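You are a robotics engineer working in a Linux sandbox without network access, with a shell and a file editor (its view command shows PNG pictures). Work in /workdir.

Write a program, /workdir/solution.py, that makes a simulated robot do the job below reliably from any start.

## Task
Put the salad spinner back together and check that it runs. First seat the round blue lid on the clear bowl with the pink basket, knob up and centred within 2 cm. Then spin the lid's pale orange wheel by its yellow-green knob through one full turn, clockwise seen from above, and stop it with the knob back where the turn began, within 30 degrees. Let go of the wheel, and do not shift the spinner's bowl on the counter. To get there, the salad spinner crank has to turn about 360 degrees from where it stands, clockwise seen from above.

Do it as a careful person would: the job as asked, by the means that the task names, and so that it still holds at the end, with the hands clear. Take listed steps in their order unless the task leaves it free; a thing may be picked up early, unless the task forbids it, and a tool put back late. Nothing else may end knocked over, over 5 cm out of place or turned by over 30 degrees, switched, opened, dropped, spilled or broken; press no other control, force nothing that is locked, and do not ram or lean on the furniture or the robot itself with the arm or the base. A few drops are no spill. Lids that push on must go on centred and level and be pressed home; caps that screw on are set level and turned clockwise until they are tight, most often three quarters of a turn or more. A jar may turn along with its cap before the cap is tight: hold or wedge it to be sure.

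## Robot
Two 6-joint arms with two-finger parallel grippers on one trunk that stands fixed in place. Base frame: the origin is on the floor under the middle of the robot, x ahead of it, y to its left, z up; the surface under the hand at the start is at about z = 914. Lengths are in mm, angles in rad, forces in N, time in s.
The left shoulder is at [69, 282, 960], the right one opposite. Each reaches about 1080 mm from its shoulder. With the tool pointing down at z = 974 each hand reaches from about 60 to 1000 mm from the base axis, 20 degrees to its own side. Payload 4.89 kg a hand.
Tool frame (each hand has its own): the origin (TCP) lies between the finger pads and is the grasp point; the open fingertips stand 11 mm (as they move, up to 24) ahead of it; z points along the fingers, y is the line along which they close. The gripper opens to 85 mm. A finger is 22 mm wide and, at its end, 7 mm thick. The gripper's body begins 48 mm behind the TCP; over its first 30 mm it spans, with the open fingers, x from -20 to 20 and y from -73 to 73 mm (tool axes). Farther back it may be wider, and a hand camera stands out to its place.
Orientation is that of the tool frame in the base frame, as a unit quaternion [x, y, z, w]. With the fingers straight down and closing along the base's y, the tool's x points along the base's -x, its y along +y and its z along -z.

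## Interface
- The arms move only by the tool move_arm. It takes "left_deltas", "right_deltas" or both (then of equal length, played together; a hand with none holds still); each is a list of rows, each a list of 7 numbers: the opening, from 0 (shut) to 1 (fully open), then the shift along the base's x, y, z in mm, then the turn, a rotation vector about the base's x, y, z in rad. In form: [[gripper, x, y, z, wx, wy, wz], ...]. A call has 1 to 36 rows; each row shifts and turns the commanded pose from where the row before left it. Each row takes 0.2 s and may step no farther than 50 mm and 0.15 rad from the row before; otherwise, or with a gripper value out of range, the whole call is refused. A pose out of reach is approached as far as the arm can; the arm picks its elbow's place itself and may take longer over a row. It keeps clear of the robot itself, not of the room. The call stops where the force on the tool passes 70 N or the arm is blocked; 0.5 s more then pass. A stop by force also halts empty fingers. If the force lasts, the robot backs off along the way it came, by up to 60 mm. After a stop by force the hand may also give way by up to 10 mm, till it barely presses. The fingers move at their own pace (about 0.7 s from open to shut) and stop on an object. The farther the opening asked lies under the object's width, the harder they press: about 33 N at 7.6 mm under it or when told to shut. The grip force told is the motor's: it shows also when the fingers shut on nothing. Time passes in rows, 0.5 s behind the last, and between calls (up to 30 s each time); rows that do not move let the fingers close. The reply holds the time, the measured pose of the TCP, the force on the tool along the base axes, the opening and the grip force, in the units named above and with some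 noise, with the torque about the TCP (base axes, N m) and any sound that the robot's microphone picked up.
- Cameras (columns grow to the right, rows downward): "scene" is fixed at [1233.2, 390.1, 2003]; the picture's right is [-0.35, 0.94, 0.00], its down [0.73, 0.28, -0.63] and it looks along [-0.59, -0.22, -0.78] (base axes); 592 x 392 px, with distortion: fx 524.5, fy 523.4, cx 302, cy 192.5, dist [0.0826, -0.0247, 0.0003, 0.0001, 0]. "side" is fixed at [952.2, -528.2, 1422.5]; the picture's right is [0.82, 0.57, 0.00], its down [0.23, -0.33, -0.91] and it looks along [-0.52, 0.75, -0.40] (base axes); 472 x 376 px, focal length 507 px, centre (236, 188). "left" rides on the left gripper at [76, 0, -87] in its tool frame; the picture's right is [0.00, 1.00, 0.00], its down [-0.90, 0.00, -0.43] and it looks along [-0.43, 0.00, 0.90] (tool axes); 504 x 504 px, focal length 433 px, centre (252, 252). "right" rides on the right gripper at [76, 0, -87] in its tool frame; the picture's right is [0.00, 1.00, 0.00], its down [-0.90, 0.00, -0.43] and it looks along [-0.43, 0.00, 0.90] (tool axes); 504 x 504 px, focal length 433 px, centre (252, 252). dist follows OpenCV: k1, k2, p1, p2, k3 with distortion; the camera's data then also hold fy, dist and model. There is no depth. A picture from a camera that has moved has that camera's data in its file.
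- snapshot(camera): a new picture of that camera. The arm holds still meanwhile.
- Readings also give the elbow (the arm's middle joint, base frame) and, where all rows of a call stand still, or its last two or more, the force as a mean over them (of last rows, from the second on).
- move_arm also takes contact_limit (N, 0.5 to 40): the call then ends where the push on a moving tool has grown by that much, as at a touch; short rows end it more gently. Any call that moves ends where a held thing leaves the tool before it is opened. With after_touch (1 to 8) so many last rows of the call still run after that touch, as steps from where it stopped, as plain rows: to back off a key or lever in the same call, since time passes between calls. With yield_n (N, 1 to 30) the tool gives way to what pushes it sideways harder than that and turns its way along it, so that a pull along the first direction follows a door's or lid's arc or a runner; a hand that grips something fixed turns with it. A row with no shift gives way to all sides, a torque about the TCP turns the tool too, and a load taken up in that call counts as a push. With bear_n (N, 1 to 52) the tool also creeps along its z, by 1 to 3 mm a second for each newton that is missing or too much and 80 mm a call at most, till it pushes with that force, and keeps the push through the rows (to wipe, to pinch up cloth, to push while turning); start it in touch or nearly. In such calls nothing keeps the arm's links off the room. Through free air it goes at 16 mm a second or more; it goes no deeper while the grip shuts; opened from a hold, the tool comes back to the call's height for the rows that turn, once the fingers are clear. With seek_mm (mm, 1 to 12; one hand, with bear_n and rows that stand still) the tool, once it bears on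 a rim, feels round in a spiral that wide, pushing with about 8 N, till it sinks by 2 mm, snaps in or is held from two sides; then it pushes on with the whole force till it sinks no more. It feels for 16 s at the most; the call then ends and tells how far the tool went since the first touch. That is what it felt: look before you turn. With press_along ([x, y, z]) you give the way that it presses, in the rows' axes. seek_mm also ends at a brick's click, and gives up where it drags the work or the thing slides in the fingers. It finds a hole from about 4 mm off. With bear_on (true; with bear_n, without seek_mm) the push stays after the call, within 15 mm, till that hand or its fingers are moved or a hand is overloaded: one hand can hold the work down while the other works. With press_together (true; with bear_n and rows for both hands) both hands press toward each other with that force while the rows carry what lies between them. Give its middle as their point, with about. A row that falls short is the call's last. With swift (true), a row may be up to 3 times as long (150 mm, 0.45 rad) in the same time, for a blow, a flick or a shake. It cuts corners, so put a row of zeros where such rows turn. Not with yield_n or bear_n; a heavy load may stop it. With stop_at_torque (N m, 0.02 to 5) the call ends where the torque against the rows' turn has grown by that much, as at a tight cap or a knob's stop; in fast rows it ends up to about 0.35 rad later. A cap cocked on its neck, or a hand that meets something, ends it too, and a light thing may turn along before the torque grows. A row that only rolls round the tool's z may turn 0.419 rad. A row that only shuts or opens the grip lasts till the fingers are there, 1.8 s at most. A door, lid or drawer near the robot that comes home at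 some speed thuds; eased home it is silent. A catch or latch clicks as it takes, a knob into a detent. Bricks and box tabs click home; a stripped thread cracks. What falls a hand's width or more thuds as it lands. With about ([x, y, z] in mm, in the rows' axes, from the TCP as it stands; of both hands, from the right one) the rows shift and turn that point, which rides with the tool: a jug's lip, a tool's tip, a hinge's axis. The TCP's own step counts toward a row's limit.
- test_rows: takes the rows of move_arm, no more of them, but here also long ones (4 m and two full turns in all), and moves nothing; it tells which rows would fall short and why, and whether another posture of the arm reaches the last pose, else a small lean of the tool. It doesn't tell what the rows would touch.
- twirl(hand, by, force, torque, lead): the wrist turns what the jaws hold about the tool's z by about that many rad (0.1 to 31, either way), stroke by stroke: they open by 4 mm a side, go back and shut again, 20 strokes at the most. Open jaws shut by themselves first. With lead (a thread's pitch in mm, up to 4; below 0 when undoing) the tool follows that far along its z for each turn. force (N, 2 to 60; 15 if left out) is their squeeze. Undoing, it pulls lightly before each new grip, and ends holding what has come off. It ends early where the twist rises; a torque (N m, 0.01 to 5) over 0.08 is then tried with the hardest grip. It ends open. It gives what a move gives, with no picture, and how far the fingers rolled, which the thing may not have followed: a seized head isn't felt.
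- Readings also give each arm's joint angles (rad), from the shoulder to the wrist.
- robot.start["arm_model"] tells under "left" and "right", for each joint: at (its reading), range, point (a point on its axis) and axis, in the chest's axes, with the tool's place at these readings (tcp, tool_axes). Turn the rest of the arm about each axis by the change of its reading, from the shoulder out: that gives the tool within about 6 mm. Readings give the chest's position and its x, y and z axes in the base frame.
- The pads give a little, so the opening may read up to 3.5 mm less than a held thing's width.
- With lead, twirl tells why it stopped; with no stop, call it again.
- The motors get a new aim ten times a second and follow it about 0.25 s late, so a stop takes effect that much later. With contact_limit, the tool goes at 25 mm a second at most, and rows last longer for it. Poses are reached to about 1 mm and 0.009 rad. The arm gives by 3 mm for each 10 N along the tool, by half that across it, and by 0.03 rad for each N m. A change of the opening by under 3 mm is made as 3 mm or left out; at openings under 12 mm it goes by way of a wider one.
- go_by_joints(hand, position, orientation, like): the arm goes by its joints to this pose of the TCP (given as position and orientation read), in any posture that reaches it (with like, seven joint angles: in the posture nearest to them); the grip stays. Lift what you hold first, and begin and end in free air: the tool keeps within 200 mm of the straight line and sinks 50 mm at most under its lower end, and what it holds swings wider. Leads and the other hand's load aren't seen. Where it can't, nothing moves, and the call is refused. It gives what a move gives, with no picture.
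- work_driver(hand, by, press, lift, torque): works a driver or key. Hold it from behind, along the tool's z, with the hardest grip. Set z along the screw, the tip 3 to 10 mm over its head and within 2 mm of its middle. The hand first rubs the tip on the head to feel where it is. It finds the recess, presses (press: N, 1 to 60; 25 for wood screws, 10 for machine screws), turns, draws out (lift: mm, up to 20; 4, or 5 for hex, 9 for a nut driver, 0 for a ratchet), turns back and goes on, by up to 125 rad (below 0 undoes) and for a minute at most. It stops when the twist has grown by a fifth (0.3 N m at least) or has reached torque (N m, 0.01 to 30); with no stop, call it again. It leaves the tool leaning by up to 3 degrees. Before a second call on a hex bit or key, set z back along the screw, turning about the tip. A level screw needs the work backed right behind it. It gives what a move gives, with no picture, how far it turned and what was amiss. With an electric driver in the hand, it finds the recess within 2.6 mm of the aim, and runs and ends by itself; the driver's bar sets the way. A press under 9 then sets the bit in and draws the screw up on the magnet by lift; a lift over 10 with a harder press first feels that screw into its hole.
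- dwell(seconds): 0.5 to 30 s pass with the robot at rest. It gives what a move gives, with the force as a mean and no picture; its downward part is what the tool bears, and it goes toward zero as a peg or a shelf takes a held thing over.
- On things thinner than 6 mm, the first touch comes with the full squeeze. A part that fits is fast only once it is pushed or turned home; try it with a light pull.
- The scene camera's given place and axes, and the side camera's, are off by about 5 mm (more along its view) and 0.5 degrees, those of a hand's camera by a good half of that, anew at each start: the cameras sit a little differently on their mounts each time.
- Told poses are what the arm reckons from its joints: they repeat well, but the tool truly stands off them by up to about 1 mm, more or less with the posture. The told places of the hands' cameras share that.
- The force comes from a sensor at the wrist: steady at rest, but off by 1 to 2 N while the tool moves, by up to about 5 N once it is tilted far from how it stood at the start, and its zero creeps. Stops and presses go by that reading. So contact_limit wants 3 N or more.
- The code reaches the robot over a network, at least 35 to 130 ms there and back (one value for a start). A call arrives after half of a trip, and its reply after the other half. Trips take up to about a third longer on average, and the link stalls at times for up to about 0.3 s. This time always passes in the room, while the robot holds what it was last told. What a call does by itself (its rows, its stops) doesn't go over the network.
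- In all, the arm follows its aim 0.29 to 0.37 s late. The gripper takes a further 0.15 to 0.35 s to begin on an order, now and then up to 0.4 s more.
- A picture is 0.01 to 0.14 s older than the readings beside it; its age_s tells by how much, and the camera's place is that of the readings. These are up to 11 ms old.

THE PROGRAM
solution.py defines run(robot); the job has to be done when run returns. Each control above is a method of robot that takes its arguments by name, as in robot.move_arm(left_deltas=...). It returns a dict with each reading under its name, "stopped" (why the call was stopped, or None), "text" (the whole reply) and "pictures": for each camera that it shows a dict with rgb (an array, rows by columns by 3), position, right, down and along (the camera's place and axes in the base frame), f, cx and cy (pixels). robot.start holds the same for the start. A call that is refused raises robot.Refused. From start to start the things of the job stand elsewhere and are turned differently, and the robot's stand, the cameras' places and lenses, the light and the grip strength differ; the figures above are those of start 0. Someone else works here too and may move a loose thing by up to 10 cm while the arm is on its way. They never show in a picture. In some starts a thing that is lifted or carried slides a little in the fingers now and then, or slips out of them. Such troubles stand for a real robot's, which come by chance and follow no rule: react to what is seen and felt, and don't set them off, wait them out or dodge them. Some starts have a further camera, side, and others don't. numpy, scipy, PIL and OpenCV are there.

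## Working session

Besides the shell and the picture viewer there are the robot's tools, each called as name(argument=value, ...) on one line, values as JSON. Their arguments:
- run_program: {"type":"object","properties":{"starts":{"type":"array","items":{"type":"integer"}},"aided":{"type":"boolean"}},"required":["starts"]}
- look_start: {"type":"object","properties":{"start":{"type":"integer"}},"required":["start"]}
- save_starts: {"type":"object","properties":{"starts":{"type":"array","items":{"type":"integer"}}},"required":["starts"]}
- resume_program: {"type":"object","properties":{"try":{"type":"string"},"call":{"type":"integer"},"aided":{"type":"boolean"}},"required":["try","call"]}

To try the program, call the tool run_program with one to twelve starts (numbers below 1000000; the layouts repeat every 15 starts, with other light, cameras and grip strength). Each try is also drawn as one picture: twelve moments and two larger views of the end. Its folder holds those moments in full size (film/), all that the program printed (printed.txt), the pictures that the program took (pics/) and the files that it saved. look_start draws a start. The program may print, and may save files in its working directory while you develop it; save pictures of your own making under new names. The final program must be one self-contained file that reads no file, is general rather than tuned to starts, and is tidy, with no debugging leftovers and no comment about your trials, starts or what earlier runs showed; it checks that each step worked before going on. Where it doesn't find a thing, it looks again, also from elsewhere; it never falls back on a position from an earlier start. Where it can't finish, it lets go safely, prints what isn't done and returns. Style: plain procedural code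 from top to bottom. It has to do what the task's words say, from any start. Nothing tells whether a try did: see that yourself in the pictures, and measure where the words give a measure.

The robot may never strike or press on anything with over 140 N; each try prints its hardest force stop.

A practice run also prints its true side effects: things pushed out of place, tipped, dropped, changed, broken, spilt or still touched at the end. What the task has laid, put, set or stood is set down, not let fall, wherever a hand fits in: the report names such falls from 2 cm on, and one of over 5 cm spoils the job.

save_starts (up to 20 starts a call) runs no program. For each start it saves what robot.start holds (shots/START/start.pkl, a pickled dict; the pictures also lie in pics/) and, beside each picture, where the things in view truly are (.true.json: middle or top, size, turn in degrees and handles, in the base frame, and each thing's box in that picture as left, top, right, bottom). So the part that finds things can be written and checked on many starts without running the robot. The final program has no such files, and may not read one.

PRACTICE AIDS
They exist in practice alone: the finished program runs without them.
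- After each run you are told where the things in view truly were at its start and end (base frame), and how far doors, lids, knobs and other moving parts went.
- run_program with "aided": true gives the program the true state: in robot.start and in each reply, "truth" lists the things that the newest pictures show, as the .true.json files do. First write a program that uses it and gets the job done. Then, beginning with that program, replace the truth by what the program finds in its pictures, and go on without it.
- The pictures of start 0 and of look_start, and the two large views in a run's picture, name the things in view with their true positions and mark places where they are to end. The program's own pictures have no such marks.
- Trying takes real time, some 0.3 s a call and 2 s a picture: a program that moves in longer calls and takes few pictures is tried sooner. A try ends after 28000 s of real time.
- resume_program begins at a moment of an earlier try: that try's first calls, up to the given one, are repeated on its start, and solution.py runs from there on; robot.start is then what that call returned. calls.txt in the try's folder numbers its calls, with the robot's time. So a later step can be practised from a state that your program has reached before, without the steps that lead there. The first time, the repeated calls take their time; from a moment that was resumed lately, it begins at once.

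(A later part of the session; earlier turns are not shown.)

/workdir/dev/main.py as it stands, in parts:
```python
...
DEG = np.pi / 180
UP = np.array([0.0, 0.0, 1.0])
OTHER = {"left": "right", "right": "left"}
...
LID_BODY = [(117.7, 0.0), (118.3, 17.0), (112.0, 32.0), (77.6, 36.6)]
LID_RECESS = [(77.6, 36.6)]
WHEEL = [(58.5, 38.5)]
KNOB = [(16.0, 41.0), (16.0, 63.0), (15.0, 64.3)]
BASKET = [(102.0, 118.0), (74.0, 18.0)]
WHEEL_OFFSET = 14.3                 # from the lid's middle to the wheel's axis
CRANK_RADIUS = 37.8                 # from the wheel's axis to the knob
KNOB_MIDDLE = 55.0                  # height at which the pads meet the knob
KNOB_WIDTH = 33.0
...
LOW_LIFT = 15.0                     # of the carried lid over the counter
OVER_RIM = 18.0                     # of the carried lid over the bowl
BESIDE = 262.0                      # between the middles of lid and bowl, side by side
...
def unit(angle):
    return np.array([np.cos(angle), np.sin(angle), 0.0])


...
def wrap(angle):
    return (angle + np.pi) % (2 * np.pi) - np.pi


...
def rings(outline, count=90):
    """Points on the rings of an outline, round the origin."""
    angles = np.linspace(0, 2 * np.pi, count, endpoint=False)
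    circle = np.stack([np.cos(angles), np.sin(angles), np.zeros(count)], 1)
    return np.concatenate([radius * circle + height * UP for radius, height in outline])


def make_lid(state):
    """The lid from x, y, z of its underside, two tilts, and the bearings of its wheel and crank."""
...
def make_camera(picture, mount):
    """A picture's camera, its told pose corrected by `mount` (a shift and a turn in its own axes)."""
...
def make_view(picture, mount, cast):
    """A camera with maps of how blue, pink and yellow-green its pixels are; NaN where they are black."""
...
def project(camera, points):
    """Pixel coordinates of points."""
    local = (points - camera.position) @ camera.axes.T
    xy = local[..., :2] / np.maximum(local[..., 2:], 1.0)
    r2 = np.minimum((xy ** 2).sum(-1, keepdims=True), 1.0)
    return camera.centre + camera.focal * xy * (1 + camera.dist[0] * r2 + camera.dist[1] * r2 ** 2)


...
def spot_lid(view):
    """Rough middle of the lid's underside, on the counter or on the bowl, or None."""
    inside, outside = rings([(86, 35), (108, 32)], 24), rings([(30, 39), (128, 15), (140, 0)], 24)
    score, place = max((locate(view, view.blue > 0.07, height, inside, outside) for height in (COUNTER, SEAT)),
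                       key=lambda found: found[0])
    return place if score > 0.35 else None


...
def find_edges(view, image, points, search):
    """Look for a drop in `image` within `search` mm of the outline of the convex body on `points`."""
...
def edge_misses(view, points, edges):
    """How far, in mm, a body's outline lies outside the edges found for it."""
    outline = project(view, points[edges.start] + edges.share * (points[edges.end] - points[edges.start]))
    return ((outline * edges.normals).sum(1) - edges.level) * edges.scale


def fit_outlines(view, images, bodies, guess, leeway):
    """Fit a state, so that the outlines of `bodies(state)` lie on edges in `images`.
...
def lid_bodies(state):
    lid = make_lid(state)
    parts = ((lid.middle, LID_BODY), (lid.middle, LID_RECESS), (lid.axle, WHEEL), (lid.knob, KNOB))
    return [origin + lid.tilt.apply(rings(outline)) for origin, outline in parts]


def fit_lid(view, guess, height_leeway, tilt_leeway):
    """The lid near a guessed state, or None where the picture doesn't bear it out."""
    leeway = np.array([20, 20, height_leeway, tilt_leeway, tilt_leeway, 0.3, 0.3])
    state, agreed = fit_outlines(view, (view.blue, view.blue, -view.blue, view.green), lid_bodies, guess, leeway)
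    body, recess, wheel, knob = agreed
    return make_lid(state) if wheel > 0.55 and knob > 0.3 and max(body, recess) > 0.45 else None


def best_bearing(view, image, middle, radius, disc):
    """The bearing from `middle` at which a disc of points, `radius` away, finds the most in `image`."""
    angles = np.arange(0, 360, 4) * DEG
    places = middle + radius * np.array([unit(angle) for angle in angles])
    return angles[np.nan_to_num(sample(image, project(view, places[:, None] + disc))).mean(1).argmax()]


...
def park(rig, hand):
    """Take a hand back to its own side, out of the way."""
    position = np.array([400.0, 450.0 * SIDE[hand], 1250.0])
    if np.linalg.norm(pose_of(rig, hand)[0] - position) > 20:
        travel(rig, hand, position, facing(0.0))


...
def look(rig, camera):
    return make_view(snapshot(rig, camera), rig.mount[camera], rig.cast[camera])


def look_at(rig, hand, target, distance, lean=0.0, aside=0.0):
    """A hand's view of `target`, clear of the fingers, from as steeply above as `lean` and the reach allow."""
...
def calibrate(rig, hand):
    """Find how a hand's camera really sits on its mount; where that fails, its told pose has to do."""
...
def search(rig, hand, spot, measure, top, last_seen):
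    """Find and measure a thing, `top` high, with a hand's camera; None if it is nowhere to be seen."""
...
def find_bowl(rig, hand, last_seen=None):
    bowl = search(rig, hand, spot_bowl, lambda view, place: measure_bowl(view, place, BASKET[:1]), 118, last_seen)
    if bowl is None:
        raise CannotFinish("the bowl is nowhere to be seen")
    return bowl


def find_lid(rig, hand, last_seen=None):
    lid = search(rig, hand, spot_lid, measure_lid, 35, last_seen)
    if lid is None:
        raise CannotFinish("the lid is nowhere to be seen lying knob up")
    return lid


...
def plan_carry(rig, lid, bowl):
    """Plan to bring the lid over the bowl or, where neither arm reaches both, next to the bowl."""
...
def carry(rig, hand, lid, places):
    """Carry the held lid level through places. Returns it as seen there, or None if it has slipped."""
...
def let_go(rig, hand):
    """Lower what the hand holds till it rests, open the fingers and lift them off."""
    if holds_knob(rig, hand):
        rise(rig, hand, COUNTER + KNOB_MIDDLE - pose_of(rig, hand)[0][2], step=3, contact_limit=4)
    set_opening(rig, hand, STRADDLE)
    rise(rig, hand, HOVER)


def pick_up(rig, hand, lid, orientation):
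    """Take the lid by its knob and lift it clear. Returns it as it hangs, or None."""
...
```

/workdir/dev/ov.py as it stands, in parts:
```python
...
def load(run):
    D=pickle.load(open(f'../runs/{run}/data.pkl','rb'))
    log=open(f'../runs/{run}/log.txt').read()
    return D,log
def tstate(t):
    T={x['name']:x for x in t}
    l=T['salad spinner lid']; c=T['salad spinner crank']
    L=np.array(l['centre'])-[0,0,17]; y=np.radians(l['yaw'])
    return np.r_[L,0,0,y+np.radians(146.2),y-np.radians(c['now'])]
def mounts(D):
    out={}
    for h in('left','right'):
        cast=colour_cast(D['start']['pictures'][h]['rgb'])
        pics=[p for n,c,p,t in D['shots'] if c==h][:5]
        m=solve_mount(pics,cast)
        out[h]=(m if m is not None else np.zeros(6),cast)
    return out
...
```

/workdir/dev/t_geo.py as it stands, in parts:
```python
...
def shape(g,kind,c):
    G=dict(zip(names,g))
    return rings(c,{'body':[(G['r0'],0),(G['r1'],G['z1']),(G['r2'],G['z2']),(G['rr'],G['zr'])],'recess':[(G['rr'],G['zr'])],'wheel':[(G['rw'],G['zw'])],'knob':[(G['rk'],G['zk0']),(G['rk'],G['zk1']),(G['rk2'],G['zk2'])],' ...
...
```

View /workdir/dev/ov.png

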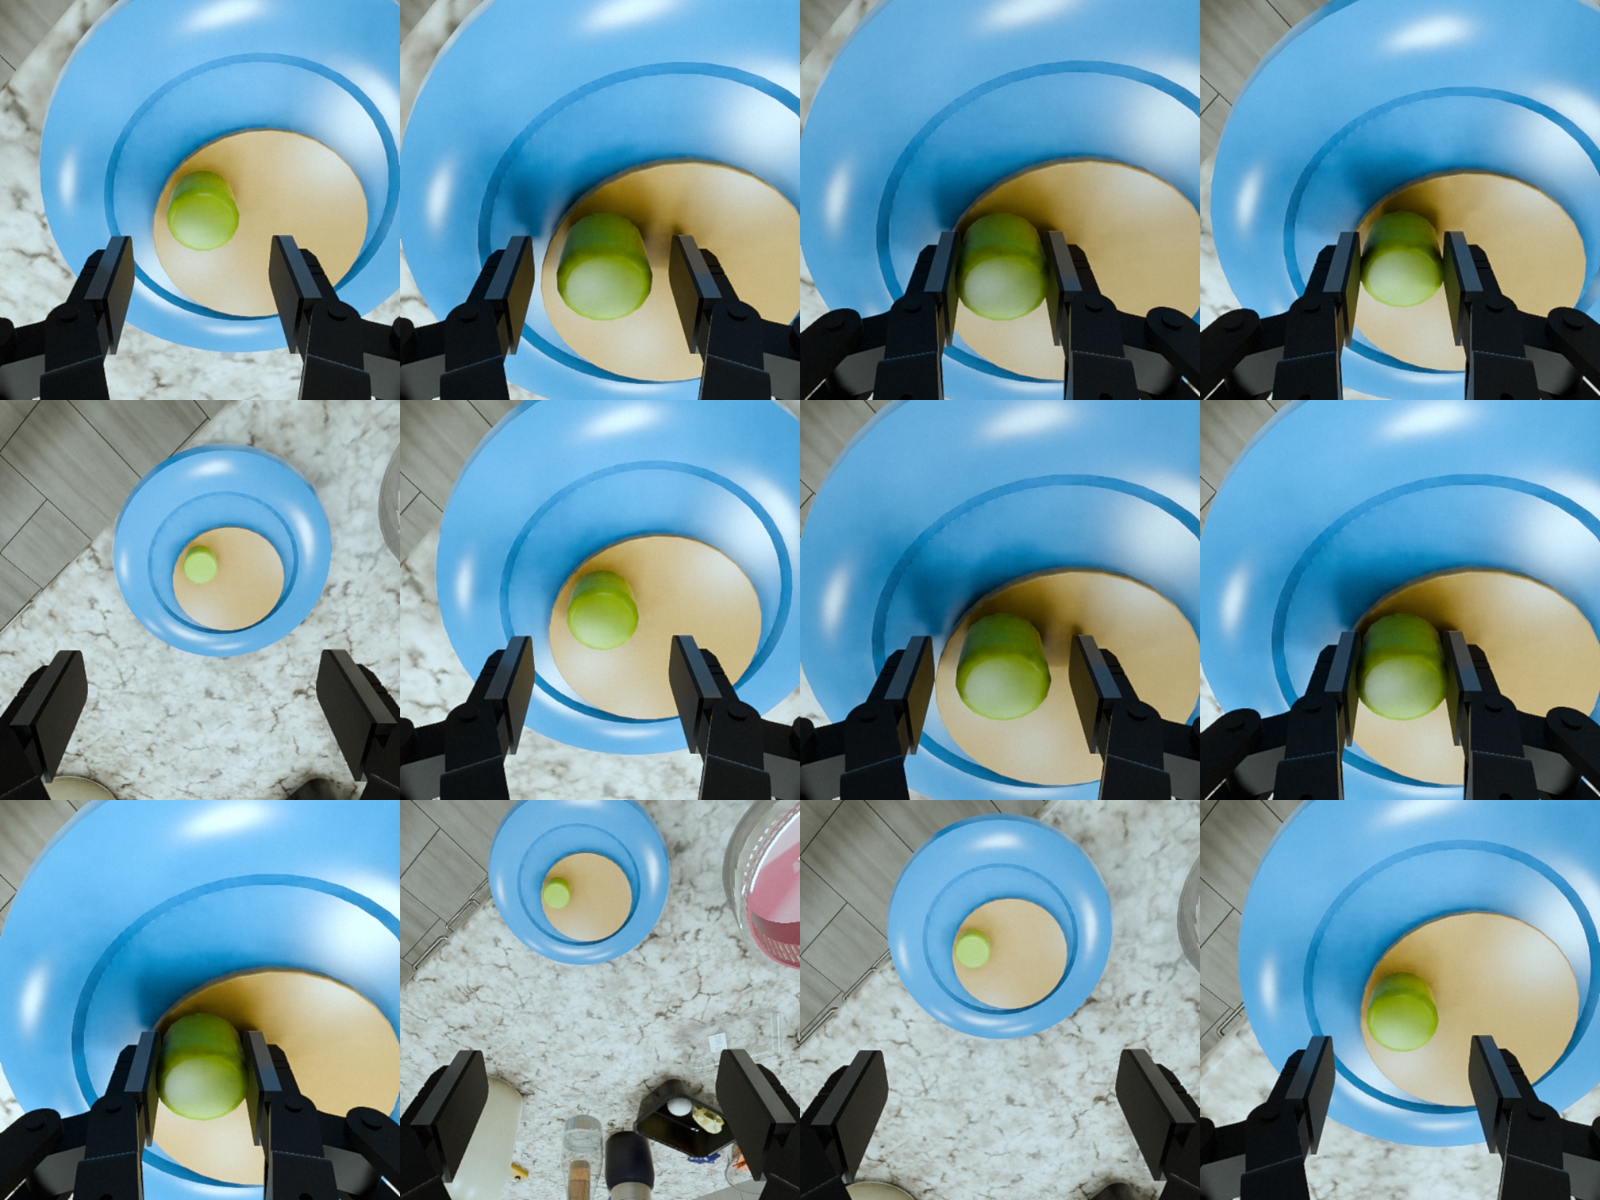

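```bash
cd /workdir/dev; cat > mkset.py <<'EOF'
import pickle, glob, os
from ov import *
out=[]
for run in sorted(glob.glob('../runs/01[3-9]_start*')+glob.glob('../runs/0[2-9]*_start*')):
    run=os.path.basename(run)
    if not os.path.exists(f'../runs/{run}/data.pkl'): continue
    cache=f'../runs/{run}/mounts.pkl'
    D,log=load(run)
    if not os.path.exists(cache): pickle.dump(mounts(D),open(cache,'wb'))
    print(run,{h:np.round(np.r_[m[:3],m[3:]/DEG],1).tolist() for h,(m,c) in pickle.load(open(cache,'rb')).items()})
EOF
python3 mkset.py
cat > t_geo2.py <<'EOF'
import pickle, glob, os, main
from ov import *
np.set_printoptions(precision=2,suppress=True,linewidth=170)
shots=[];groups={};states={}
for path in sorted(glob.glob('../runs/01[34]_start*')):
    run=os.path.basename(path); D,log=load(run); M=pickle.load(open(path+'/mounts.pkl','rb'))
    seen={'left':0,'right':0}
    for n,c,p,t in D['shots']:
        if c not in seen: continue
        seen[c]+=1
        T={x['name']:x for x in t}
        if seen[c]<=5 or 'salad spinner crank' not in T or 'salad spinner lid' not in T: continue
        ts=tstate(t); l=T['salad spinner lid']
        if ts[2]!=914 or l['tilt']: continue
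        v=make_view(p,*M[c])
        px=project(v,ts[:3]+[0,0,35])
        if np.abs(px-252).max()>170: continue
        lid=fit_lid(v,ts,0.3,0.2*DEG)
        if lid is None: continue
        ed=[find_edges(v,im,b,3) for im,b in zip((v.blue,v.blue,-v.blue,v.green),lid_bodies(lid.state))]
        d=np.linalg.norm(v.position-ts[:3])
        g=groups.setdefault((run,c),len(groups)); s=states.setdefault((run,tuple(ts)),len(states))
        shots.append((p,M[c][0],ts,ed,g,s,d))
print(len(shots),len(groups),len(states),sorted(round(s[-1]) for s in shots))
G0=np.array([117.7,118.3,17,112,32,77.6,36.6,58.5,38.5,16,41,63,15,64.3,14.3,37.8,0.0])
SG=np.array([2,2,.1,2,.1,3,3,3,3,1,3,3,1,3,2,2,.05])
def setg(g):
    main.LID_BODY=[(g[0],0),(g[1],g[2]),(g[3],g[4]),(g[5],g[6])]; main.LID_RECESS=[(g[5],g[6])]; main.WHEEL=[(g[7],g[8])]
    main.KNOB=[(g[9],g[10]),(g[9],g[11]),(g[12],g[13])]; main.WHEEL_OFFSET=g[14]; main.CRANK_RADIUS=g[15]
nG=len(G0);nM=6*len(groups);nS=4*len(states)
SM=np.tile([.7,.7,1.5,.002,.002,.001],len(groups)); SS=np.tile([.6,.6,.006,.006],len(states))
def parts(x):
    g=x[:nG]; setg(g); out=[]
    for p,m,ts,ed,gi,si,d in shots:
        cam=make_camera(p,m+x[nG+6*gi:nG+6*gi+6]); ds=x[nG+nM+4*si:nG+nM+4*si+4]
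        B=main.lid_bodies(ts+[ds[0],ds[1],0,0,0,ds[2]+g[16],ds[2]+ds[3]])
        out.append([edge_misses(cam,b,e) for b,e in zip(B,ed)])
    return out
def res(x):
    r=np.concatenate([np.concatenate(o[1:] if s[-1]<300 else o) for o,s in zip(parts(x),shots)])
    return np.r_[0.5*np.sign(r)*np.sqrt(np.log1p((r/.4)**2)),(x[:nG]-G0)/SG,x[nG:nG+nM]/SM,x[nG+nM:]/SS]
x=np.r_[G0,np.zeros(nM+nS)]
def rep(x):
    P=parts(x)
    for lo,hi in((0,190),(190,300),(300,900)):
        print(lo,hi,[np.round([np.median(a),np.median(np.abs(a))],2).tolist() for a in (np.concatenate([o[k] for o,s in zip(P,shots) if lo<s[-1]<=hi]) for k in range(4))])
rep(x)
x=least_squares(res,x,x_scale=np.r_[SG,SM,SS],max_nfev=12).x
print(x[:nG]); print((x[nG:nG+nM].reshape(-1,6)/[1,1,1,DEG,DEG,DEG])); rep(x)
EOF
time python3 t_geo2.py
```

```text
013_start0 {'left': [2.0, 1.9, 7.1, -0.5, -0.0, -0.1], 'right': [-2.8, 0.2, 1.3, -0.2, 0.1, 0.1]}
014_start1 {'left': [-1.0, -2.5, 6.9, 0.4, 0.3, -0.0], 'right': [0.0, 0.5, 1.5, 0.3, -0.4, 0.1]}
014_start12 {'left': [1.3, -2.9, -7.5, 0.2, -0.4, -0.1], 'right': [-1.1, -1.2, 2.5, 0.1, 0.1, -0.1]}
014_start13 {'left': [0.4, 0.4, -2.3, 0.2, -0.1, 0.1], 'right': [2.5, -1.9, 5.0, 0.0, 0.2, 0.1]}
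014_start24 {'left': [0.8, 1.3, 1.0, -0.0, 0.3, 0.1], 'right': [-3.3, -0.3, 1.6, 0.3, -0.3, 0.1]}
014_start3 {'left': [-2.1, 1.6, -4.9, -0.2, -0.4, -0.0], 'right': [-1.2, -0.6, 0.4, -0.2, -0.1, -0.1]}
014_start9 {'left': [0.7, -1.7, 6.7, 0.1, -0.1, 0.1], 'right': [-2.3, -3.4, -2.0, 0.0, -0.1, 0.1]}
48 11 15 [155, 159, 159, 164, 169, 173, 177, 179, 180, 183, 185, 187, 190, 195, 197, 197, 197, 199, 199, 199, 208, 211, 216, 216, 220, 221, 223, 372, 373, 377, 377, 381, 382, 383, 383, 383, 384, 385, 386, 387, 387, 387, 394, 394, 395, 395, 413, 496]
0 190 [[-0.16, 0.63], [-0.76, 1.07], [-0.87, 1.1], [-0.29, 0.79]]
190 300 [[-0.31, 0.68], [-0.74, 0.85], [-0.51, 0.69], [-0.12, 0.63]]
300 900 [[-0.19, 0.64], [-0.23, 0.55], [-0.32, 0.57], [-0.14, 0.83]]
[117.37 118.49  16.95 112.77  32.01  77.51  38.24  58.54  40.32  16.    43.18  65.01  15.19  65.88  14.8   38.23   0.01]
[[ 0.54 -0.22 -0.37  0.05  0.1   0.02]
 [ 0.23 -0.3  -0.46  0.11 -0.    0.02]
 [ 0.35  1.5  -0.89 -0.22  0.22  0.04]
 [-0.59  0.36  0.28  0.02  0.05 -0.  ]
 [-0.97  0.58 -0.28 -0.08 -0.04 -0.02]
 [-0.01  0.23  0.04  0.04  0.11  0.01]
 [ 0.16 -0.08  0.41 -0.01 -0.03 -0.  ]
 [-0.49  0.99 -0.93 -0.06 -0.02  0.  ]
 [ 0.62  0.7   0.94 -0.14  0.06 -0.02]
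 [ 0.01  0.02  0.56 -0.01  0.02  0.  ]
 [-0.61  0.35 -0.51 -0.05 -0.    0.01]]
0 190 [[-0.2, 0.27], [-0.02, 0.12], [-0.37, 0.69], [0.03, 0.18]]
190 300 [[-0.1, 0.17], [-0.04, 0.12], [-0.1, 0.44], [0.03, 0.14]]
300 900 [[0.03, 0.21], [0.02, 0.12], [0.01, 0.23], [-0.05, 0.26]]
real	0m31.484s
user	0m34.342s
sys	0m0.259s
```

```bash
cd /workdir/dev; sed -i 's/^G0=.*/G0=np.array([117.4,118.5,17,112.8,32,77.5,38.2,58.5,41.3,16,43.2,65,15.2,65.9,14.8,38.2,0.0,58.5,38.0])/; s/^SG=.*/SG=np.array([2,2,.1,2,.1,3,3,3,3,1,3,3,1,3,2,2,.05,2,3])/; s/main.WHEEL=\[(g\[7\],g\[8\])\]/main.WHEEL=[(g[7],g[8]),(g[17],g[18])]/; s/max_nfev=12/max_nfev=20/' t_geo2.py
sed -i 's/^LID_BODY = .*/LID_BODY = [(117.4, 0.0), (118.5, 17.0), (112.8, 32.0), (77.5, 38.2)]/; s/^LID_RECESS = .*/LID_RECESS = [(77.5, 38.2)]/; s/^WHEEL = .*/WHEEL = [(58.5, 41.3), (58.5, 38.0)]/; s/^KNOB = .*/KNOB = [(16.0, 43.2), (16.0, 65.0), (15.2, 65.9)]/; s/^WHEEL_OFFSET = 14.3/WHEEL_OFFSET = 14.8/; s/^CRANK_RADIUS = 37.8/CRANK_RADIUS = 38.2/' main.py; python3 t_geo2.py | grep -v "^ \[\|^\[\["
```

```text
49 11 15 [155, 159, 159, 164, 169, 173, 177, 179, 180, 183, 185, 187, 190, 195, 197, 197, 197, 199, 199, 199, 208, 211, 216, 216, 219, 220, 221, 223, 372, 373, 377, 377, 381, 382, 383, 383, 383, 384, 385, 386, 387, 387, 387, 394, 394, 395, 395, 413, 496]
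0 190 [[0.06, 0.7], [-0.36, 0.85], [0.16, 0.82], [0.08, 0.63]]
190 300 [[0.15, 0.68], [-0.21, 0.63], [0.25, 0.62], [0.01, 0.6]]
300 900 [[0.13, 0.61], [-0.03, 0.57], [0.14, 0.52], [-0.1, 0.64]]
[117.48 118.59  16.91 113.01  32.02  77.61  38.52  58.09  41.67  16.    43.27  65.32  14.79  66.61  14.76  38.17   0.    58.03  36.56]
0 190 [[-0.43, 0.48], [-0.07, 0.13], [0.01, 0.22], [0.01, 0.17]]
190 300 [[-0.22, 0.28], [-0.05, 0.12], [0.01, 0.18], [0.01, 0.14]]
300 900 [[0.04, 0.2], [0.04, 0.12], [-0.04, 0.21], [-0.02, 0.25]]
```

```bash
cd /workdir/dev; sed -i 's/^LID_BODY = .*/LID_BODY = [(117.5, 0.0), (118.6, 17.0), (113.0, 32.0), (77.6, 38.5)]/; s/^LID_RECESS = .*/LID_RECESS = [(77.6, 38.5)]/; s/^WHEEL = .*/WHEEL = [(58.0, 36.6), (58.0, 41.7)]/; s/^KNOB = .*/KNOB = [(16.0, 43.3), (16.0, 65.3), (14.8, 66.6)]/' main.py
cat > t_hand.py <<'EOF'
import pickle, glob, os, main
from ov import *
np.set_printoptions(precision=1,suppress=True,linewidth=170)
rng=np.random.default_rng(0)
R=[]
for path in sorted(glob.glob('../runs/01[34]_start*')):
    run=os.path.basename(path); D,log=load(run); M=pickle.load(open(path+'/mounts.pkl','rb'))
    lines=log.split('\n')
    held=[int(re.search(r'#(\d+)',lines[i-3]).group(1)) for i,l in enumerate(lines) if 'lid_in_hand' in l and 'snap' in lines[i-3]]
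    for n,c,p,t in D['shots']:
        if n not in held: continue
        T={x['name']:x for x in t}
        if 'salad spinner crank' not in T: continue
        ts=tstate(t); v=make_view(p,*M[c]); o=[]
        g=ts+np.r_[rng.normal(0,1.5,3),rng.normal(0,1*DEG,4)]
        for k in (0,1):
            lw=np.array([20,20,5,3*DEG,3*DEG,.3,.3])
            s,a=fit_outlines(v,(v.blue,v.blue,-v.blue,v.green)[k:],lambda s:lid_bodies(s)[k:],g,lw)
            o.append(np.r_[s[:3]-ts[:3],np.hypot(*s[3:5])/DEG-T['salad spinner lid']['tilt'],wrap(s[5]-ts[5])/DEG,wrap(s[6]-ts[6])/DEG])
        R.append(o)
        if np.abs(np.array(o)[:,:4]).max()>1.8: print(run,n,T['salad spinner lid']['tilt'],*o,np.round(a,2))
R=np.array(R); print(len(R),'mean',R.mean(0),'\nsd',R.std(0))
EOF
python3 t_hand.py
```

```text
013_start0 55 0 [ 1.2 -2.4  1.1  2.6  0.3 -0. ] [-0.2 -0.9 -0.6  0.2  0.1 -0.1] [1. 1. 1.]
013_start0 71 3 [ 2.2 -1.2  0.7 -2.7  0.9 -0.2] [ 0.8 -0.4 -0.6 -0.7  0.5 -0.4] [1. 1. 1.]
014_start1 79 0 [-0.5 -0.1 -2.3  0.9 -0.  -0.2] [-0.6 -0.1 -2.2  0.8 -0.  -0.3] [0.9 1.  1. ]
014_start24 59 0 [ 1.2  0.5 -2.9  0.4  1.7 -0.6] [ 1.3  0.5 -2.9  0.5  1.4 -0.6] [0.7 0.9 1. ]
014_start24 64 2 [ 1.   0.6 -2.  -0.6  2.  -0.3] [ 1.2  0.7 -2.  -0.7  1.7 -0.4] [0.7 0.9 1. ]
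014_start24 69 2 [ 1.5  1.1 -1.9  0.1  0.5 -0.8] [ 1.6  1.2 -1.9  0.1  0.5 -0.7] [0.8 0.9 1. ]
38 mean [[-0.2  0.3 -0.6  0.1  0.4 -0.2]
 [-0.2  0.4 -0.7  0.1  0.5 -0.3]] 
sd [[0.9 0.9 0.9 0.7 1.2 0.3]
 [0.7 0.7 0.8 0.4 1.1 0.4]]
```

```bash
cd /workdir; python3 - <<'EOF'
s=open('dev/main.py').read()
a=s.index('def fit_lid'); b=s.index('def best_bearing')
s=s[:a]+'''def fit_lid(view, guess, height_leeway, tilt_leeway):
    """The lid near a guessed state, or None where the picture doesn't bear it out."""
    # From close by, the body's far edge is seen at a grazing angle, where its sheen hides the blue.
    parts = 4 if np.linalg.norm(view.position - guess[:3]) > 280 else 3
    leeway = np.array([20, 20, height_leeway, tilt_leeway, tilt_leeway, 0.3, 0.3])
    state, (knob, wheel, *blue) = fit_outlines(view, (view.green, -view.blue, view.blue, view.blue),
                                               lambda trial: lid_bodies(trial)[:parts], guess, leeway)
    return make_lid(state) if knob > 0.3 and wheel > 0.55 and max(blue) > 0.45 else None


'''+s[b:]
s=s.replace("parts = ((lid.middle, LID_BODY), (lid.middle, LID_RECESS), (lid.axle, WHEEL), (lid.knob, KNOB))","parts = ((lid.knob, KNOB), (lid.axle, WHEEL), (lid.middle, LID_RECESS), (lid.middle, LID_BODY))")
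s=s.replace("KNOB_MIDDLE = 55.0 ","KNOB_MIDDLE = 55.5 ").replace("OVER_RIM = 18.0 ","OVER_RIM = 25.0 ")
open('dev/main.py','w').write(s)
EOF
cat > dev/droptest.py <<'EOF'

# ---- development: let the lid fall at chosen places, then only look
import os as _os
def do_job(rig):
    for hand in OTHER:
        park(rig, hand)
    calibrate(rig, "left")
    bowl = find_bowl(rig, "left")
    lid = find_lid(rig, "left")
    print(_os.getcwd())
    k = int(open("/workdir/dev/counter").read()) if _os.path.exists("/workdir/dev/counter") else -1
    print("counter", k)
EOF
cat dev/main.py dev/droptest.py dev/devlog.py > solution.py; echo 5 > dev/counter
```

```text
(no output)
```

run_program(starts=[0], aided=true)

```text
start 0: the program ran to its end; ended at 39 s after 29 calls; force stops 0; side effects: none; picture: runs/015_start0/film.png
truly, at the start (base frame, mm): salad spinner lid middle [596.0, -49.0, 931.0], turned 121.0 degrees; salad spinner middle [582.0, 284.0, 978.0], turned -81.0 degrees; salad spinner crank middle [590.0, -55.0, 956.0], turned to 0.0 degrees (shut 0.0, open 360.0); salad spinner basket middle [582.0, 284.0, 969.0], turned to -0.0 degrees (shut 0.0, open 360.0); gallon jar lid middle [722.0, -462.0, 1158.0], turned 0.0 degrees
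truly, at the end (base frame, mm): salad spinner lid middle [596.0, -49.0, 931.0], turned 121.0 degrees; salad spinner middle [582.0, 284.0, 978.0], turned -81.0 degrees; salad spinner crank middle [590.0, -55.0, 956.0], turned to 0.0 degrees (shut 0.0, open 360.0); gallon jar lid middle [722.0, -462.0, 1158.0], turned 0.0 degrees; salad spinner basket middle [582.0, 284.0, 969.0], turned to -0.0 degrees (shut 0.0, open 360.0); gallon jar middle [722.0, -462.0, 1039.0], turned 0.0 degrees
truly, parts that move: salad spinner crank turns from 0 (shut) to 360 (open) degrees: 0 at the start, 0 to 0 on the way, 0 at the end; salad spinner basket turns from 0 (shut) to 360 (open) degrees: -0 at the start, -0 to -0 on the way, -0 at the end; oil drawer slides from 0 (shut) to 292 (open) mm: 0 at the start, 0 to 0 on the way, 0 at the end
/workdir/runs/015_start0
counter 5
```

```bash
cd /workdir; cat > dev/droptest.py <<'EOF'

# ---- development: let the lid fall at chosen places, then only look
import os as _os
def do_job(rig):
    n = int(_os.getcwd().split("start")[-1])
    d = {5010: 215, 5025: 190, 5040: 165, 5055: 140, 5011: 120, 5026: 100, 5041: 80, 5056: 50}[n]
    for hand in OTHER:
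        park(rig, hand)
    calibrate(rig, "left")
    bowl = find_bowl(rig, "left")
    for _ in range(4):
        lid = find_lid(rig, "left")
        plan = plan_carry(rig, lid, bowl)
        lid = pick_up(rig, "left", lid, plan.orientation)
        if lid is not None:
            lid = carry(rig, "left", lid, plan.route[:2])
        if lid is not None:
            break
        let_go(rig, "left")
    way = bowl - lid.middle; way[2] = 0; L = np.linalg.norm(way); way /= L
    rows = [[0.0 if L - 25 * (i + 1) > d else 0.5, *(25 * way).tolist(), 0, 0, 0] for i in range(int((L - d) / 25) + 2)]
    rig.now = rig.robot.move_arm(left_deltas=rows); rig.opening["left"] = 0.5
    rig.robot.dwell(seconds=2)
    look_at(rig, "left", bowl - way * 100 + 80 * UP, 420)
    look_at(rig, "left", bowl - way * 160 + 80 * UP, 350)
    park(rig, "left")
    look(rig, "scene"); look(rig, "side")
    look_at(rig, "right", bowl - way * 160 + 80 * UP, 400, 30 * DEG)
EOF
cat dev/main.py dev/droptest.py dev/devlog.py > solution.py
```

```text
(no output)
```

run_program(starts=[5010,5025,5040,5055,5011,5026,5041,5056], aided=true)

```text
start 5010: the program ran to its end; ended at 76 s after 60 calls; force stops 0; side effects: spinner cover was dropped, not set down; picture: runs/016_start5010/film.png
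truly, at the start (base frame, mm): salad spinner lid middle [596.0, -49.0, 931.0], turned 121.0 degrees; salad spinner middle [582.0, 284.0, 978.0], turned -81.0 degrees; salad spinner crank middle [590.0, -55.0, 956.0], turned to 0.0 degrees (shut 0.0, open 360.0); salad spinner basket middle [582.0, 284.0, 969.0], turned to -0.0 degrees (shut 0.0, open 360.0)
truly, at the end (base frame, mm): salad spinner lid middle [587.0, 52.0, 931.0], turned 38.0 degrees; salad spinner middle [582.0, 289.0, 978.0], turned -80.0 degrees; salad spinner crank middle [580.0, 57.0, 956.0], turned to -0.3 degrees (shut 0.0, open 360.0); salad spinner basket middle [582.0, 289.0, 969.0], turned to -0.5 degrees (shut 0.0, open 360.0); gallon jar middle [722.0, -462.0, 1039.0], turned 0.0 degrees
truly, parts that move: salad spinner crank turns from 0 (shut) to 360 (open) degrees: 0 at the start, -0.3 to 0.6 on the way, -0.3 at the end; salad spinner basket turns from 0 (shut) to 360 (open) degrees: -0 at the start, -0.5 to -0 on the way, -0.5 at the end; oil drawer slides from 0 (shut) to 292 (open) mm: 0 at the start, 0 to 0 on the way, 0 at the end; utensil top drawer slides from 0 (shut) to 292 (open) mm: 0 at the start, 0 to 0 on the way, 0 at the end

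start 5025: the program ran to its end; ended at 80 s after 60 calls; force stops 0; side effects: spinner cover was dropped, not set down; picture: runs/016_start5025/film.png
truly, at the start (base frame, mm): salad spinner lid middle [596.0, -49.0, 931.0], turned 121.0 degrees; salad spinner middle [582.0, 284.0, 978.0], turned -81.0 degrees; salad spinner crank middle [590.0, -55.0, 956.0], turned to 0.0 degrees (shut 0.0, open 360.0); salad spinner basket middle [582.0, 284.0, 969.0], turned to -0.0 degrees (shut 0.0, open 360.0)
truly, at the end (base frame, mm): salad spinner lid middle [570.0, 44.0, 931.0], turned 5.0 degrees; salad spinner middle [581.0, 292.0, 978.0], turned -83.0 degrees; salad spinner crank middle [566.0, 52.0, 956.0], turned to -0.9 degrees (shut 0.0, open 360.0); salad spinner basket middle [581.0, 292.0, 969.0], turned to 1.7 degrees (shut 0.0, open 360.0); gallon jar middle [722.0, -462.0, 1039.0], turned 0.0 degrees
truly, parts that move: salad spinner crank turns from 0 (shut) to 360 (open) degrees: 0 at the start, -1.5 to 0.3 on the way, -0.9 at the end; salad spinner basket turns from 0 (shut) to 360 (open) degrees: -0 at the start, -0 to 1.7 on the way, 1.7 at the end; oil drawer slides from 0 (shut) to 292 (open) mm: 0 at the start, 0 to 0 on the way, 0 at the end; utensil top drawer slides from 0 (shut) to 292 (open) mm: 0 at the start, 0 to 0 on the way, 0 at the end

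start 5040: the program ran to its end; ended at 82 s after 60 calls; force stops 0; side effects: spinner cover was dropped, not set down; picture: runs/016_start5040/film.png
truly, at the start (base frame, mm): salad spinner lid middle [596.0, -49.0, 931.0], turned 121.0 degrees; salad spinner middle [582.0, 284.0, 978.0], turned -81.0 degrees; salad spinner crank middle [590.0, -55.0, 956.0], turned to 0.0 degrees (shut 0.0, open 360.0); salad spinner basket middle [582.0, 284.0, 969.0], turned to -0.0 degrees (shut 0.0, open 360.0)
truly, at the end (base frame, mm): salad spinner lid middle [590.0, 84.0, 994.0], turned 135.0 degrees; salad spinner middle [582.0, 289.0, 978.0], turned -81.0 degrees; salad spinner crank middle [587.0, 64.0, 1010.0], turned to 2.3 degrees (shut 0.0, open 360.0); salad spinner basket middle [582.0, 289.0, 969.0], turned to 0.4 degrees (shut 0.0, open 360.0); gallon jar middle [722.0, -462.0, 1039.0], turned 0.0 degrees
truly, parts that move: salad spinner crank turns from 0 (shut) to 360 (open) degrees: 0 at the start, 0 to 3.8 on the way, 2.3 at the end; salad spinner basket turns from 0 (shut) to 360 (open) degrees: -0 at the start, -0 to 0.4 on the way, 0.4 at the end; oil drawer slides from 0 (shut) to 292 (open) mm: 0 at the start, 0 to 0 on the way, 0 at the end; utensil top drawer slides from 0 (shut) to 292 (open) mm: 0 at the start, 0 to 0 on the way, 0 at the end

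start 5055: the program ran to its end; ended at 79 s after 60 calls; force stops 0; side effects: spinner cover was dropped, not set down; picture: runs/016_start5055/film.png
truly, at the start (base frame, mm): salad spinner lid middle [596.0, -49.0, 931.0], turned 121.0 degrees; salad spinner middle [582.0, 284.0, 978.0], turned -81.0 degrees; salad spinner crank middle [590.0, -55.0, 956.0], turned to 0.0 degrees (shut 0.0, open 360.0); salad spinner basket middle [582.0, 284.0, 969.0], turned to -0.0 degrees (shut 0.0, open 360.0)
truly, at the end (base frame, mm): salad spinner lid middle [569.0, 67.0, 931.0], turned 119.0 degrees; salad spinner middle [582.0, 288.0, 978.0], turned -81.0 degrees; salad spinner crank middle [564.0, 61.0, 956.0], turned to 4.3 degrees (shut 0.0, open 360.0); salad spinner basket middle [582.0, 288.0, 969.0], turned to 0.3 degrees (shut 0.0, open 360.0); gallon jar middle [722.0, -462.0, 1039.0], turned 0.0 degrees
truly, parts that move: salad spinner crank turns from 0 (shut) to 360 (open) degrees: 0 at the start, -2.1 to 4.4 on the way, 4.3 at the end; salad spinner basket turns from 0 (shut) to 360 (open) degrees: -0 at the start, -0 to 0.3 on the way, 0.3 at the end; oil drawer slides from 0 (shut) to 292 (open) mm: 0 at the start, 0 to 0 on the way, 0 at the end; utensil top drawer slides from 0 (shut) to 292 (open) mm: 0 at the start, 0 to 0 on the way, 0 at the end

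start 5011: the program ran to its end; ended at 80 s after 60 calls; force stops 0; side effects: spinner cover was dropped, not set down; picture: runs/016_start5011/film.png
truly, at the start (base frame, mm): salad spinner lid middle [618.0, -191.0, 931.0], turned -97.0 degrees; salad spinner middle [577.0, 227.0, 978.0], turned 69.0 degrees; salad spinner crank middle [626.0, -189.0, 956.0], turned to 0.0 degrees (shut 0.0, open 360.0); gallon jar lid middle [722.0, -512.0, 1158.0], turned 0.0 degrees; gallon jar middle [722.0, -512.0, 1039.0], turned 0.0 degrees; salad spinner basket middle [577.0, 227.0, 969.0], turned to -0.0 degrees (shut 0.0, open 360.0); lid middle [938.0, -427.0, 1131.0], turned 0.0 degrees
truly, at the end (base frame, mm): salad spinner lid middle [614.0, 20.0, 989.0], turned -97.0 degrees; salad spinner middle [576.0, 230.0, 978.0], turned 69.0 degrees; salad spinner crank middle [624.0, 8.0, 1010.0], turned to -1.1 degrees (shut 0.0, open 360.0); gallon jar lid middle [722.0, -512.0, 1158.0], turned 0.0 degrees; salad spinner basket middle [576.0, 230.0, 969.0], turned to -0.1 degrees (shut 0.0, open 360.0); gallon jar middle [722.0, -512.0, 1039.0], turned 0.0 degrees
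truly, parts that move: salad spinner crank turns from 0 (shut) to 360 (open) degrees: 0 at the start, -1.1 to 0 on the way, -1.1 at the end; salad spinner basket turns from 0 (shut) to 360 (open) degrees: -0 at the start, -0.1 to -0 on the way, -0.1 at the end; oil drawer slides from 0 (shut) to 292 (open) mm: 0 at the start, 0 to 0 on the way, 0 at the end; utensil top drawer slides from 0 (shut) to 292 (open) mm: 0 at the start, 0 to 0 on the way, 0 at the end

start 5026: the program ran to its end; ended at 82 s after 60 calls; force stops 0; side effects: spinner cover was dropped, not set down; picture: runs/016_start5026/film.png
truly, at the start (base frame, mm): salad spinner lid middle [618.0, -191.0, 931.0], turned -97.0 degrees; salad spinner middle [577.0, 227.0, 978.0], turned 69.0 degrees; salad spinner crank middle [626.0, -189.0, 956.0], turned to 0.0 degrees (shut 0.0, open 360.0); salad spinner basket middle [577.0, 227.0, 969.0], turned to -0.0 degrees (shut 0.0, open 360.0); gallon jar middle [722.0, -512.0, 1039.0], turned 0.0 degrees
truly, at the end (base frame, mm): salad spinner lid middle [588.0, 21.0, 990.0], turned -98.0 degrees; salad spinner middle [576.0, 229.0, 978.0], turned 69.0 degrees; salad spinner crank middle [598.0, 8.0, 1011.0], turned to -0.3 degrees (shut 0.0, open 360.0); salad spinner basket middle [576.0, 229.0, 969.0], turned to -0.4 degrees (shut 0.0, open 360.0); gallon jar middle [722.0, -512.0, 1039.0], turned 0.0 degrees
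truly, parts that move: salad spinner crank turns from 0 (shut) to 360 (open) degrees: 0 at the start, -0.3 to 0 on the way, -0.3 at the end; salad spinner basket turns from 0 (shut) to 360 (open) degrees: -0 at the start, -0.4 to -0 on the way, -0.4 at the end; oil drawer slides from 0 (shut) to 292 (open) mm: 0 at the start, 0 to 0 on the way, 0 at the end; utensil top drawer slides from 0 (shut) to 292 (open) mm: 0 at the start, 0 to 0 on the way, 0 at the end

start 5041: the program ran to its end; ended at 82 s after 60 calls; force stops 0; side effects: none; picture: runs/016_start5041/film.png
truly, at the start (base frame, mm): salad spinner lid middle [618.0, -191.0, 931.0], turned -97.0 degrees; salad spinner middle [577.0, 227.0, 978.0], turned 69.0 degrees; salad spinner crank middle [626.0, -189.0, 956.0], turned to 0.0 degrees (shut 0.0, open 360.0); gallon jar lid middle [722.0, -512.0, 1158.0], turned 0.0 degrees; gallon jar middle [722.0, -512.0, 1039.0], turned 0.0 degrees; salad spinner basket middle [577.0, 227.0, 969.0], turned to -0.0 degrees (shut 0.0, open 360.0)
truly, at the end (base frame, mm): salad spinner lid middle [590.0, 153.0, 1059.0], turned -89.0 degrees; salad spinner middle [576.0, 228.0, 978.0], turned 69.0 degrees; salad spinner crank middle [598.0, 156.0, 1085.0], turned to 1.4 degrees (shut 0.0, open 360.0); gallon jar lid middle [722.0, -512.0, 1158.0], turned 0.0 degrees; salad spinner basket middle [576.0, 228.0, 969.0], turned to -0.2 degrees (shut 0.0, open 360.0); gallon jar middle [722.0, -512.0, 1039.0], turned 0.0 degrees
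truly, parts that move: salad spinner crank turns from 0 (shut) to 360 (open) degrees: 0 at the start, 0 to 1.4 on the way, 1.4 at the end; salad spinner basket turns from 0 (shut) to 360 (open) degrees: -0 at the start, -0.2 to -0 on the way, -0.2 at the end; oil drawer slides from 0 (shut) to 292 (open) mm: 0 at the start, 0 to 0 on the way, 0 at the end; utensil top drawer slides from 0 (shut) to 292 (open) mm: 0 at the start, 0 to 0 on the way, 0 at the end

start 5056: the program ran to its end; ended at 84 s after 60 calls; force stops 0; side effects: none; picture: runs/016_start5056/film.png
truly, at the start (base frame, mm): salad spinner lid middle [618.0, -191.0, 931.0], turned -97.0 degrees; salad spinner middle [577.0, 227.0, 978.0], turned 69.0 degrees; salad spinner crank middle [626.0, -189.0, 956.0], turned to 0.0 degrees (shut 0.0, open 360.0); salad spinner basket middle [577.0, 227.0, 969.0], turned to -0.0 degrees (shut 0.0, open 360.0); gallon jar lid middle [722.0, -512.0, 1158.0], turned 0.0 degrees; oil drawer middle [626.0, 175.0, 768.0], slid to 0.0 (shut 0.0, open 292.0)
truly, at the end (base frame, mm): salad spinner lid middle [585.0, 177.0, 1059.0], turned -90.0 degrees; salad spinner middle [576.0, 227.0, 978.0], turned 69.0 degrees; salad spinner crank middle [593.0, 180.0, 1085.0], turned to -1.1 degrees (shut 0.0, open 360.0); gallon jar lid middle [722.0, -512.0, 1158.0], turned 0.0 degrees; salad spinner basket middle [576.0, 227.0, 969.0], turned to 0.1 degrees (shut 0.0, open 360.0); gallon jar middle [722.0, -512.0, 1039.0], turned 0.0 degrees
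truly, parts that move: salad spinner crank turns from 0 (shut) to 360 (open) degrees: 0 at the start, -1.3 to 0 on the way, -1.1 at the end; salad spinner basket turns from 0 (shut) to 360 (open) degrees: -0 at the start, -0 to 0.1 on the way, 0.1 at the end; oil drawer slides from 0 (shut) to 292 (open) mm: 0 at the start, 0 to 0 on the way, 0 at the end; utensil top drawer slides from 0 (shut) to 292 (open) mm: 0 at the start, 0 to 0 on the way, 0 at the end
```

```bash
cd /workdir/dev; cat > m2.py <<'EOF'
import pickle, sys, numpy as np, cv2
from PIL import Image
rows=[]
for s in sys.argv[1:]:
    D=pickle.load(open(f'../runs/{s}/data.pkl','rb'))
    rows.append(np.concatenate([cv2.resize(p['rgb'],(int(250*p['rgb'].shape[1]/p['rgb'].shape[0]),250)) for n,c,p,t in D['shots'][-5:]],1))
    print(s,[(x['centre'],x['tilt']) for x in D['shots'][-3][3] if x['name']=='salad spinner lid'])
w=max(r.shape[1] for r in rows)
Image.fromarray(np.concatenate([np.pad(r,((0,0),(0,w-r.shape[1]),(0,0))) for r in rows],0)).save('ov.png')
EOF
python3 m2.py 016_start5040 016_start5055 016_start5011 016_start5041
```

```text
016_start5040 [([590.0, 84.0, 994.0], 37)]
016_start5055 [([569.0, 67.0, 931.0], 0)]
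016_start5011 [([614.0, 20.0, 989.0], 34)]
016_start5041 [([590.0, 153.0, 1059.0], 0)]
```

View /workdir/dev/ov.png

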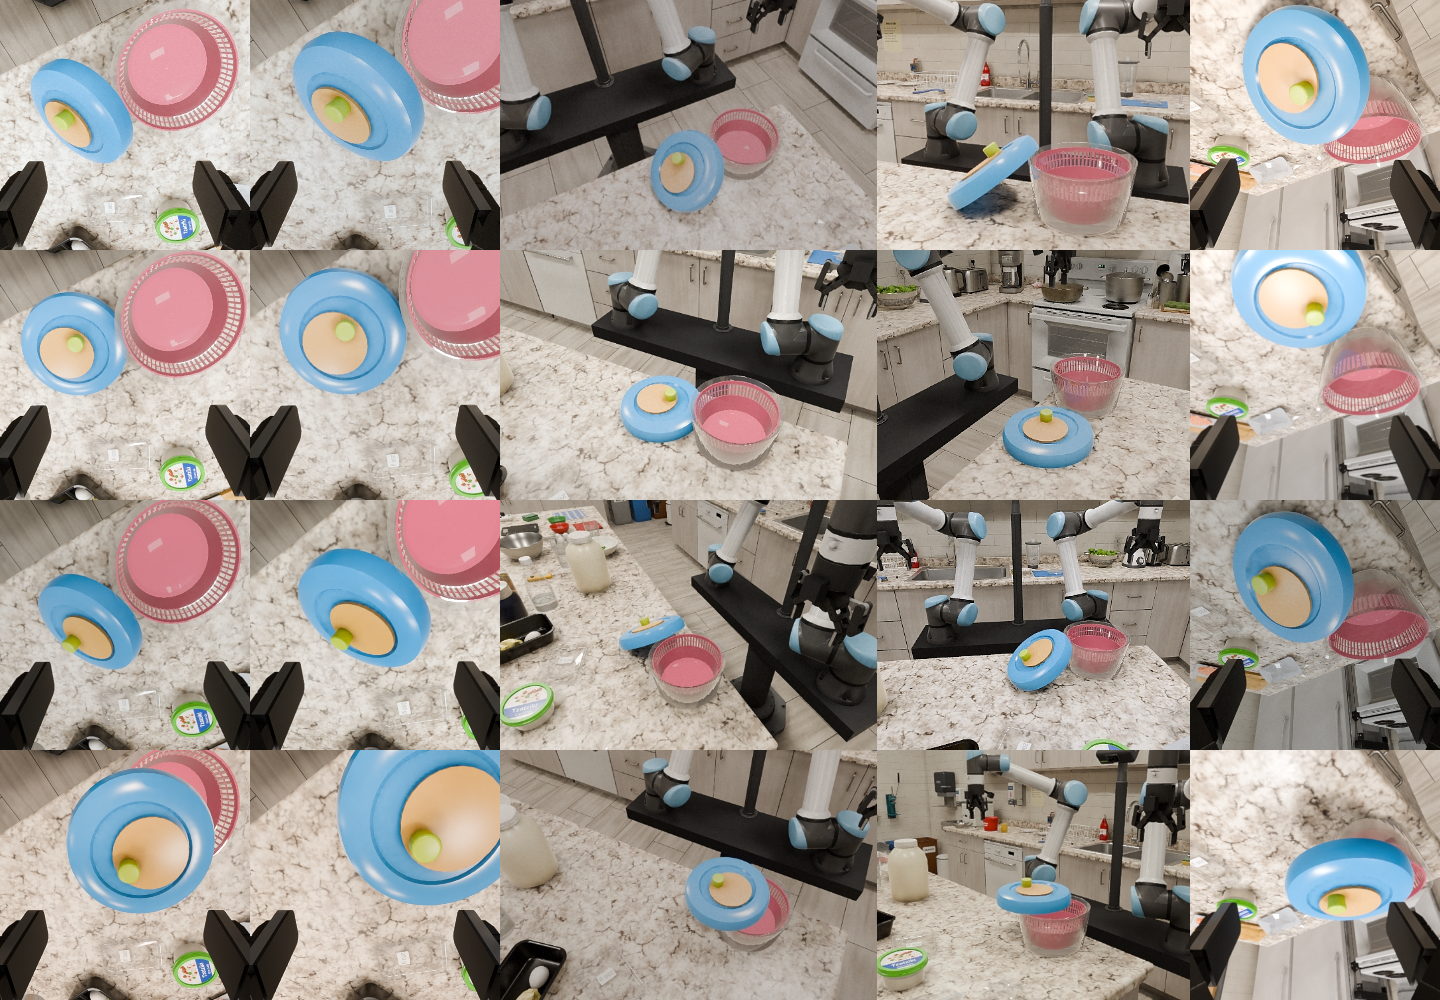

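```bash
cd /workdir/dev; cat > t_k.py <<'EOF'
from ov import *
run=sys.argv[1]
D,log=load(run); M=pickle.load(open(f'../runs/{run}/mounts.pkl','rb')); ims=[]
for n,c,p,t in D['shots']:
    if str(n) in sys.argv[2:]:
        v=make_view(p,*M[c]); ts=tstate(t); q=project(v,make_lid(ts).axle+40*UP).astype(int)
        sl=(slice(max(q[1]-100,0),max(q[1]-100,0)+200),slice(max(q[0]-100,0),max(q[0]-100,0)+200))
        g=np.clip(np.nan_to_num(v.green)*800+100,0,255).astype(np.uint8)
        ims.append(cv2.resize(np.concatenate([p['rgb'][sl],np.dstack([g[sl]]*3)],0),None,fx=2,fy=2))
        pl=spot_lid(v)
        wheel = best_bearing(v, -np.clip(v.blue, -0.05, 0.1), pl, WHEEL_OFFSET, rings([(48, 38), (55, 38)], 36))
        crank = best_bearing(v, v.green, pl + WHEEL_OFFSET * unit(wheel), CRANK_RADIUS, rings([(5, 64), (13, 64), (13, 45)], 12))
        print(n,pl-ts[:3],wrap(wheel-ts[5])/DEG,wrap(crank-ts[6])/DEG, fit_lid(v,ts,3,.03) is not None)
Image.fromarray(np.concatenate(ims,1)).save('ov.png')
EOF
python3 t_k.py 014_start13 97 103 106
```

```text
97 [5. 3. 1.] 8.800000000000011 32.60000000000001 True
103 [ 0. -3.  1.] 8.800000000000011 20.59999999999994 True
106 [ 6. -1.  1.] 28.800000000000015 4.600000000000019 True
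```

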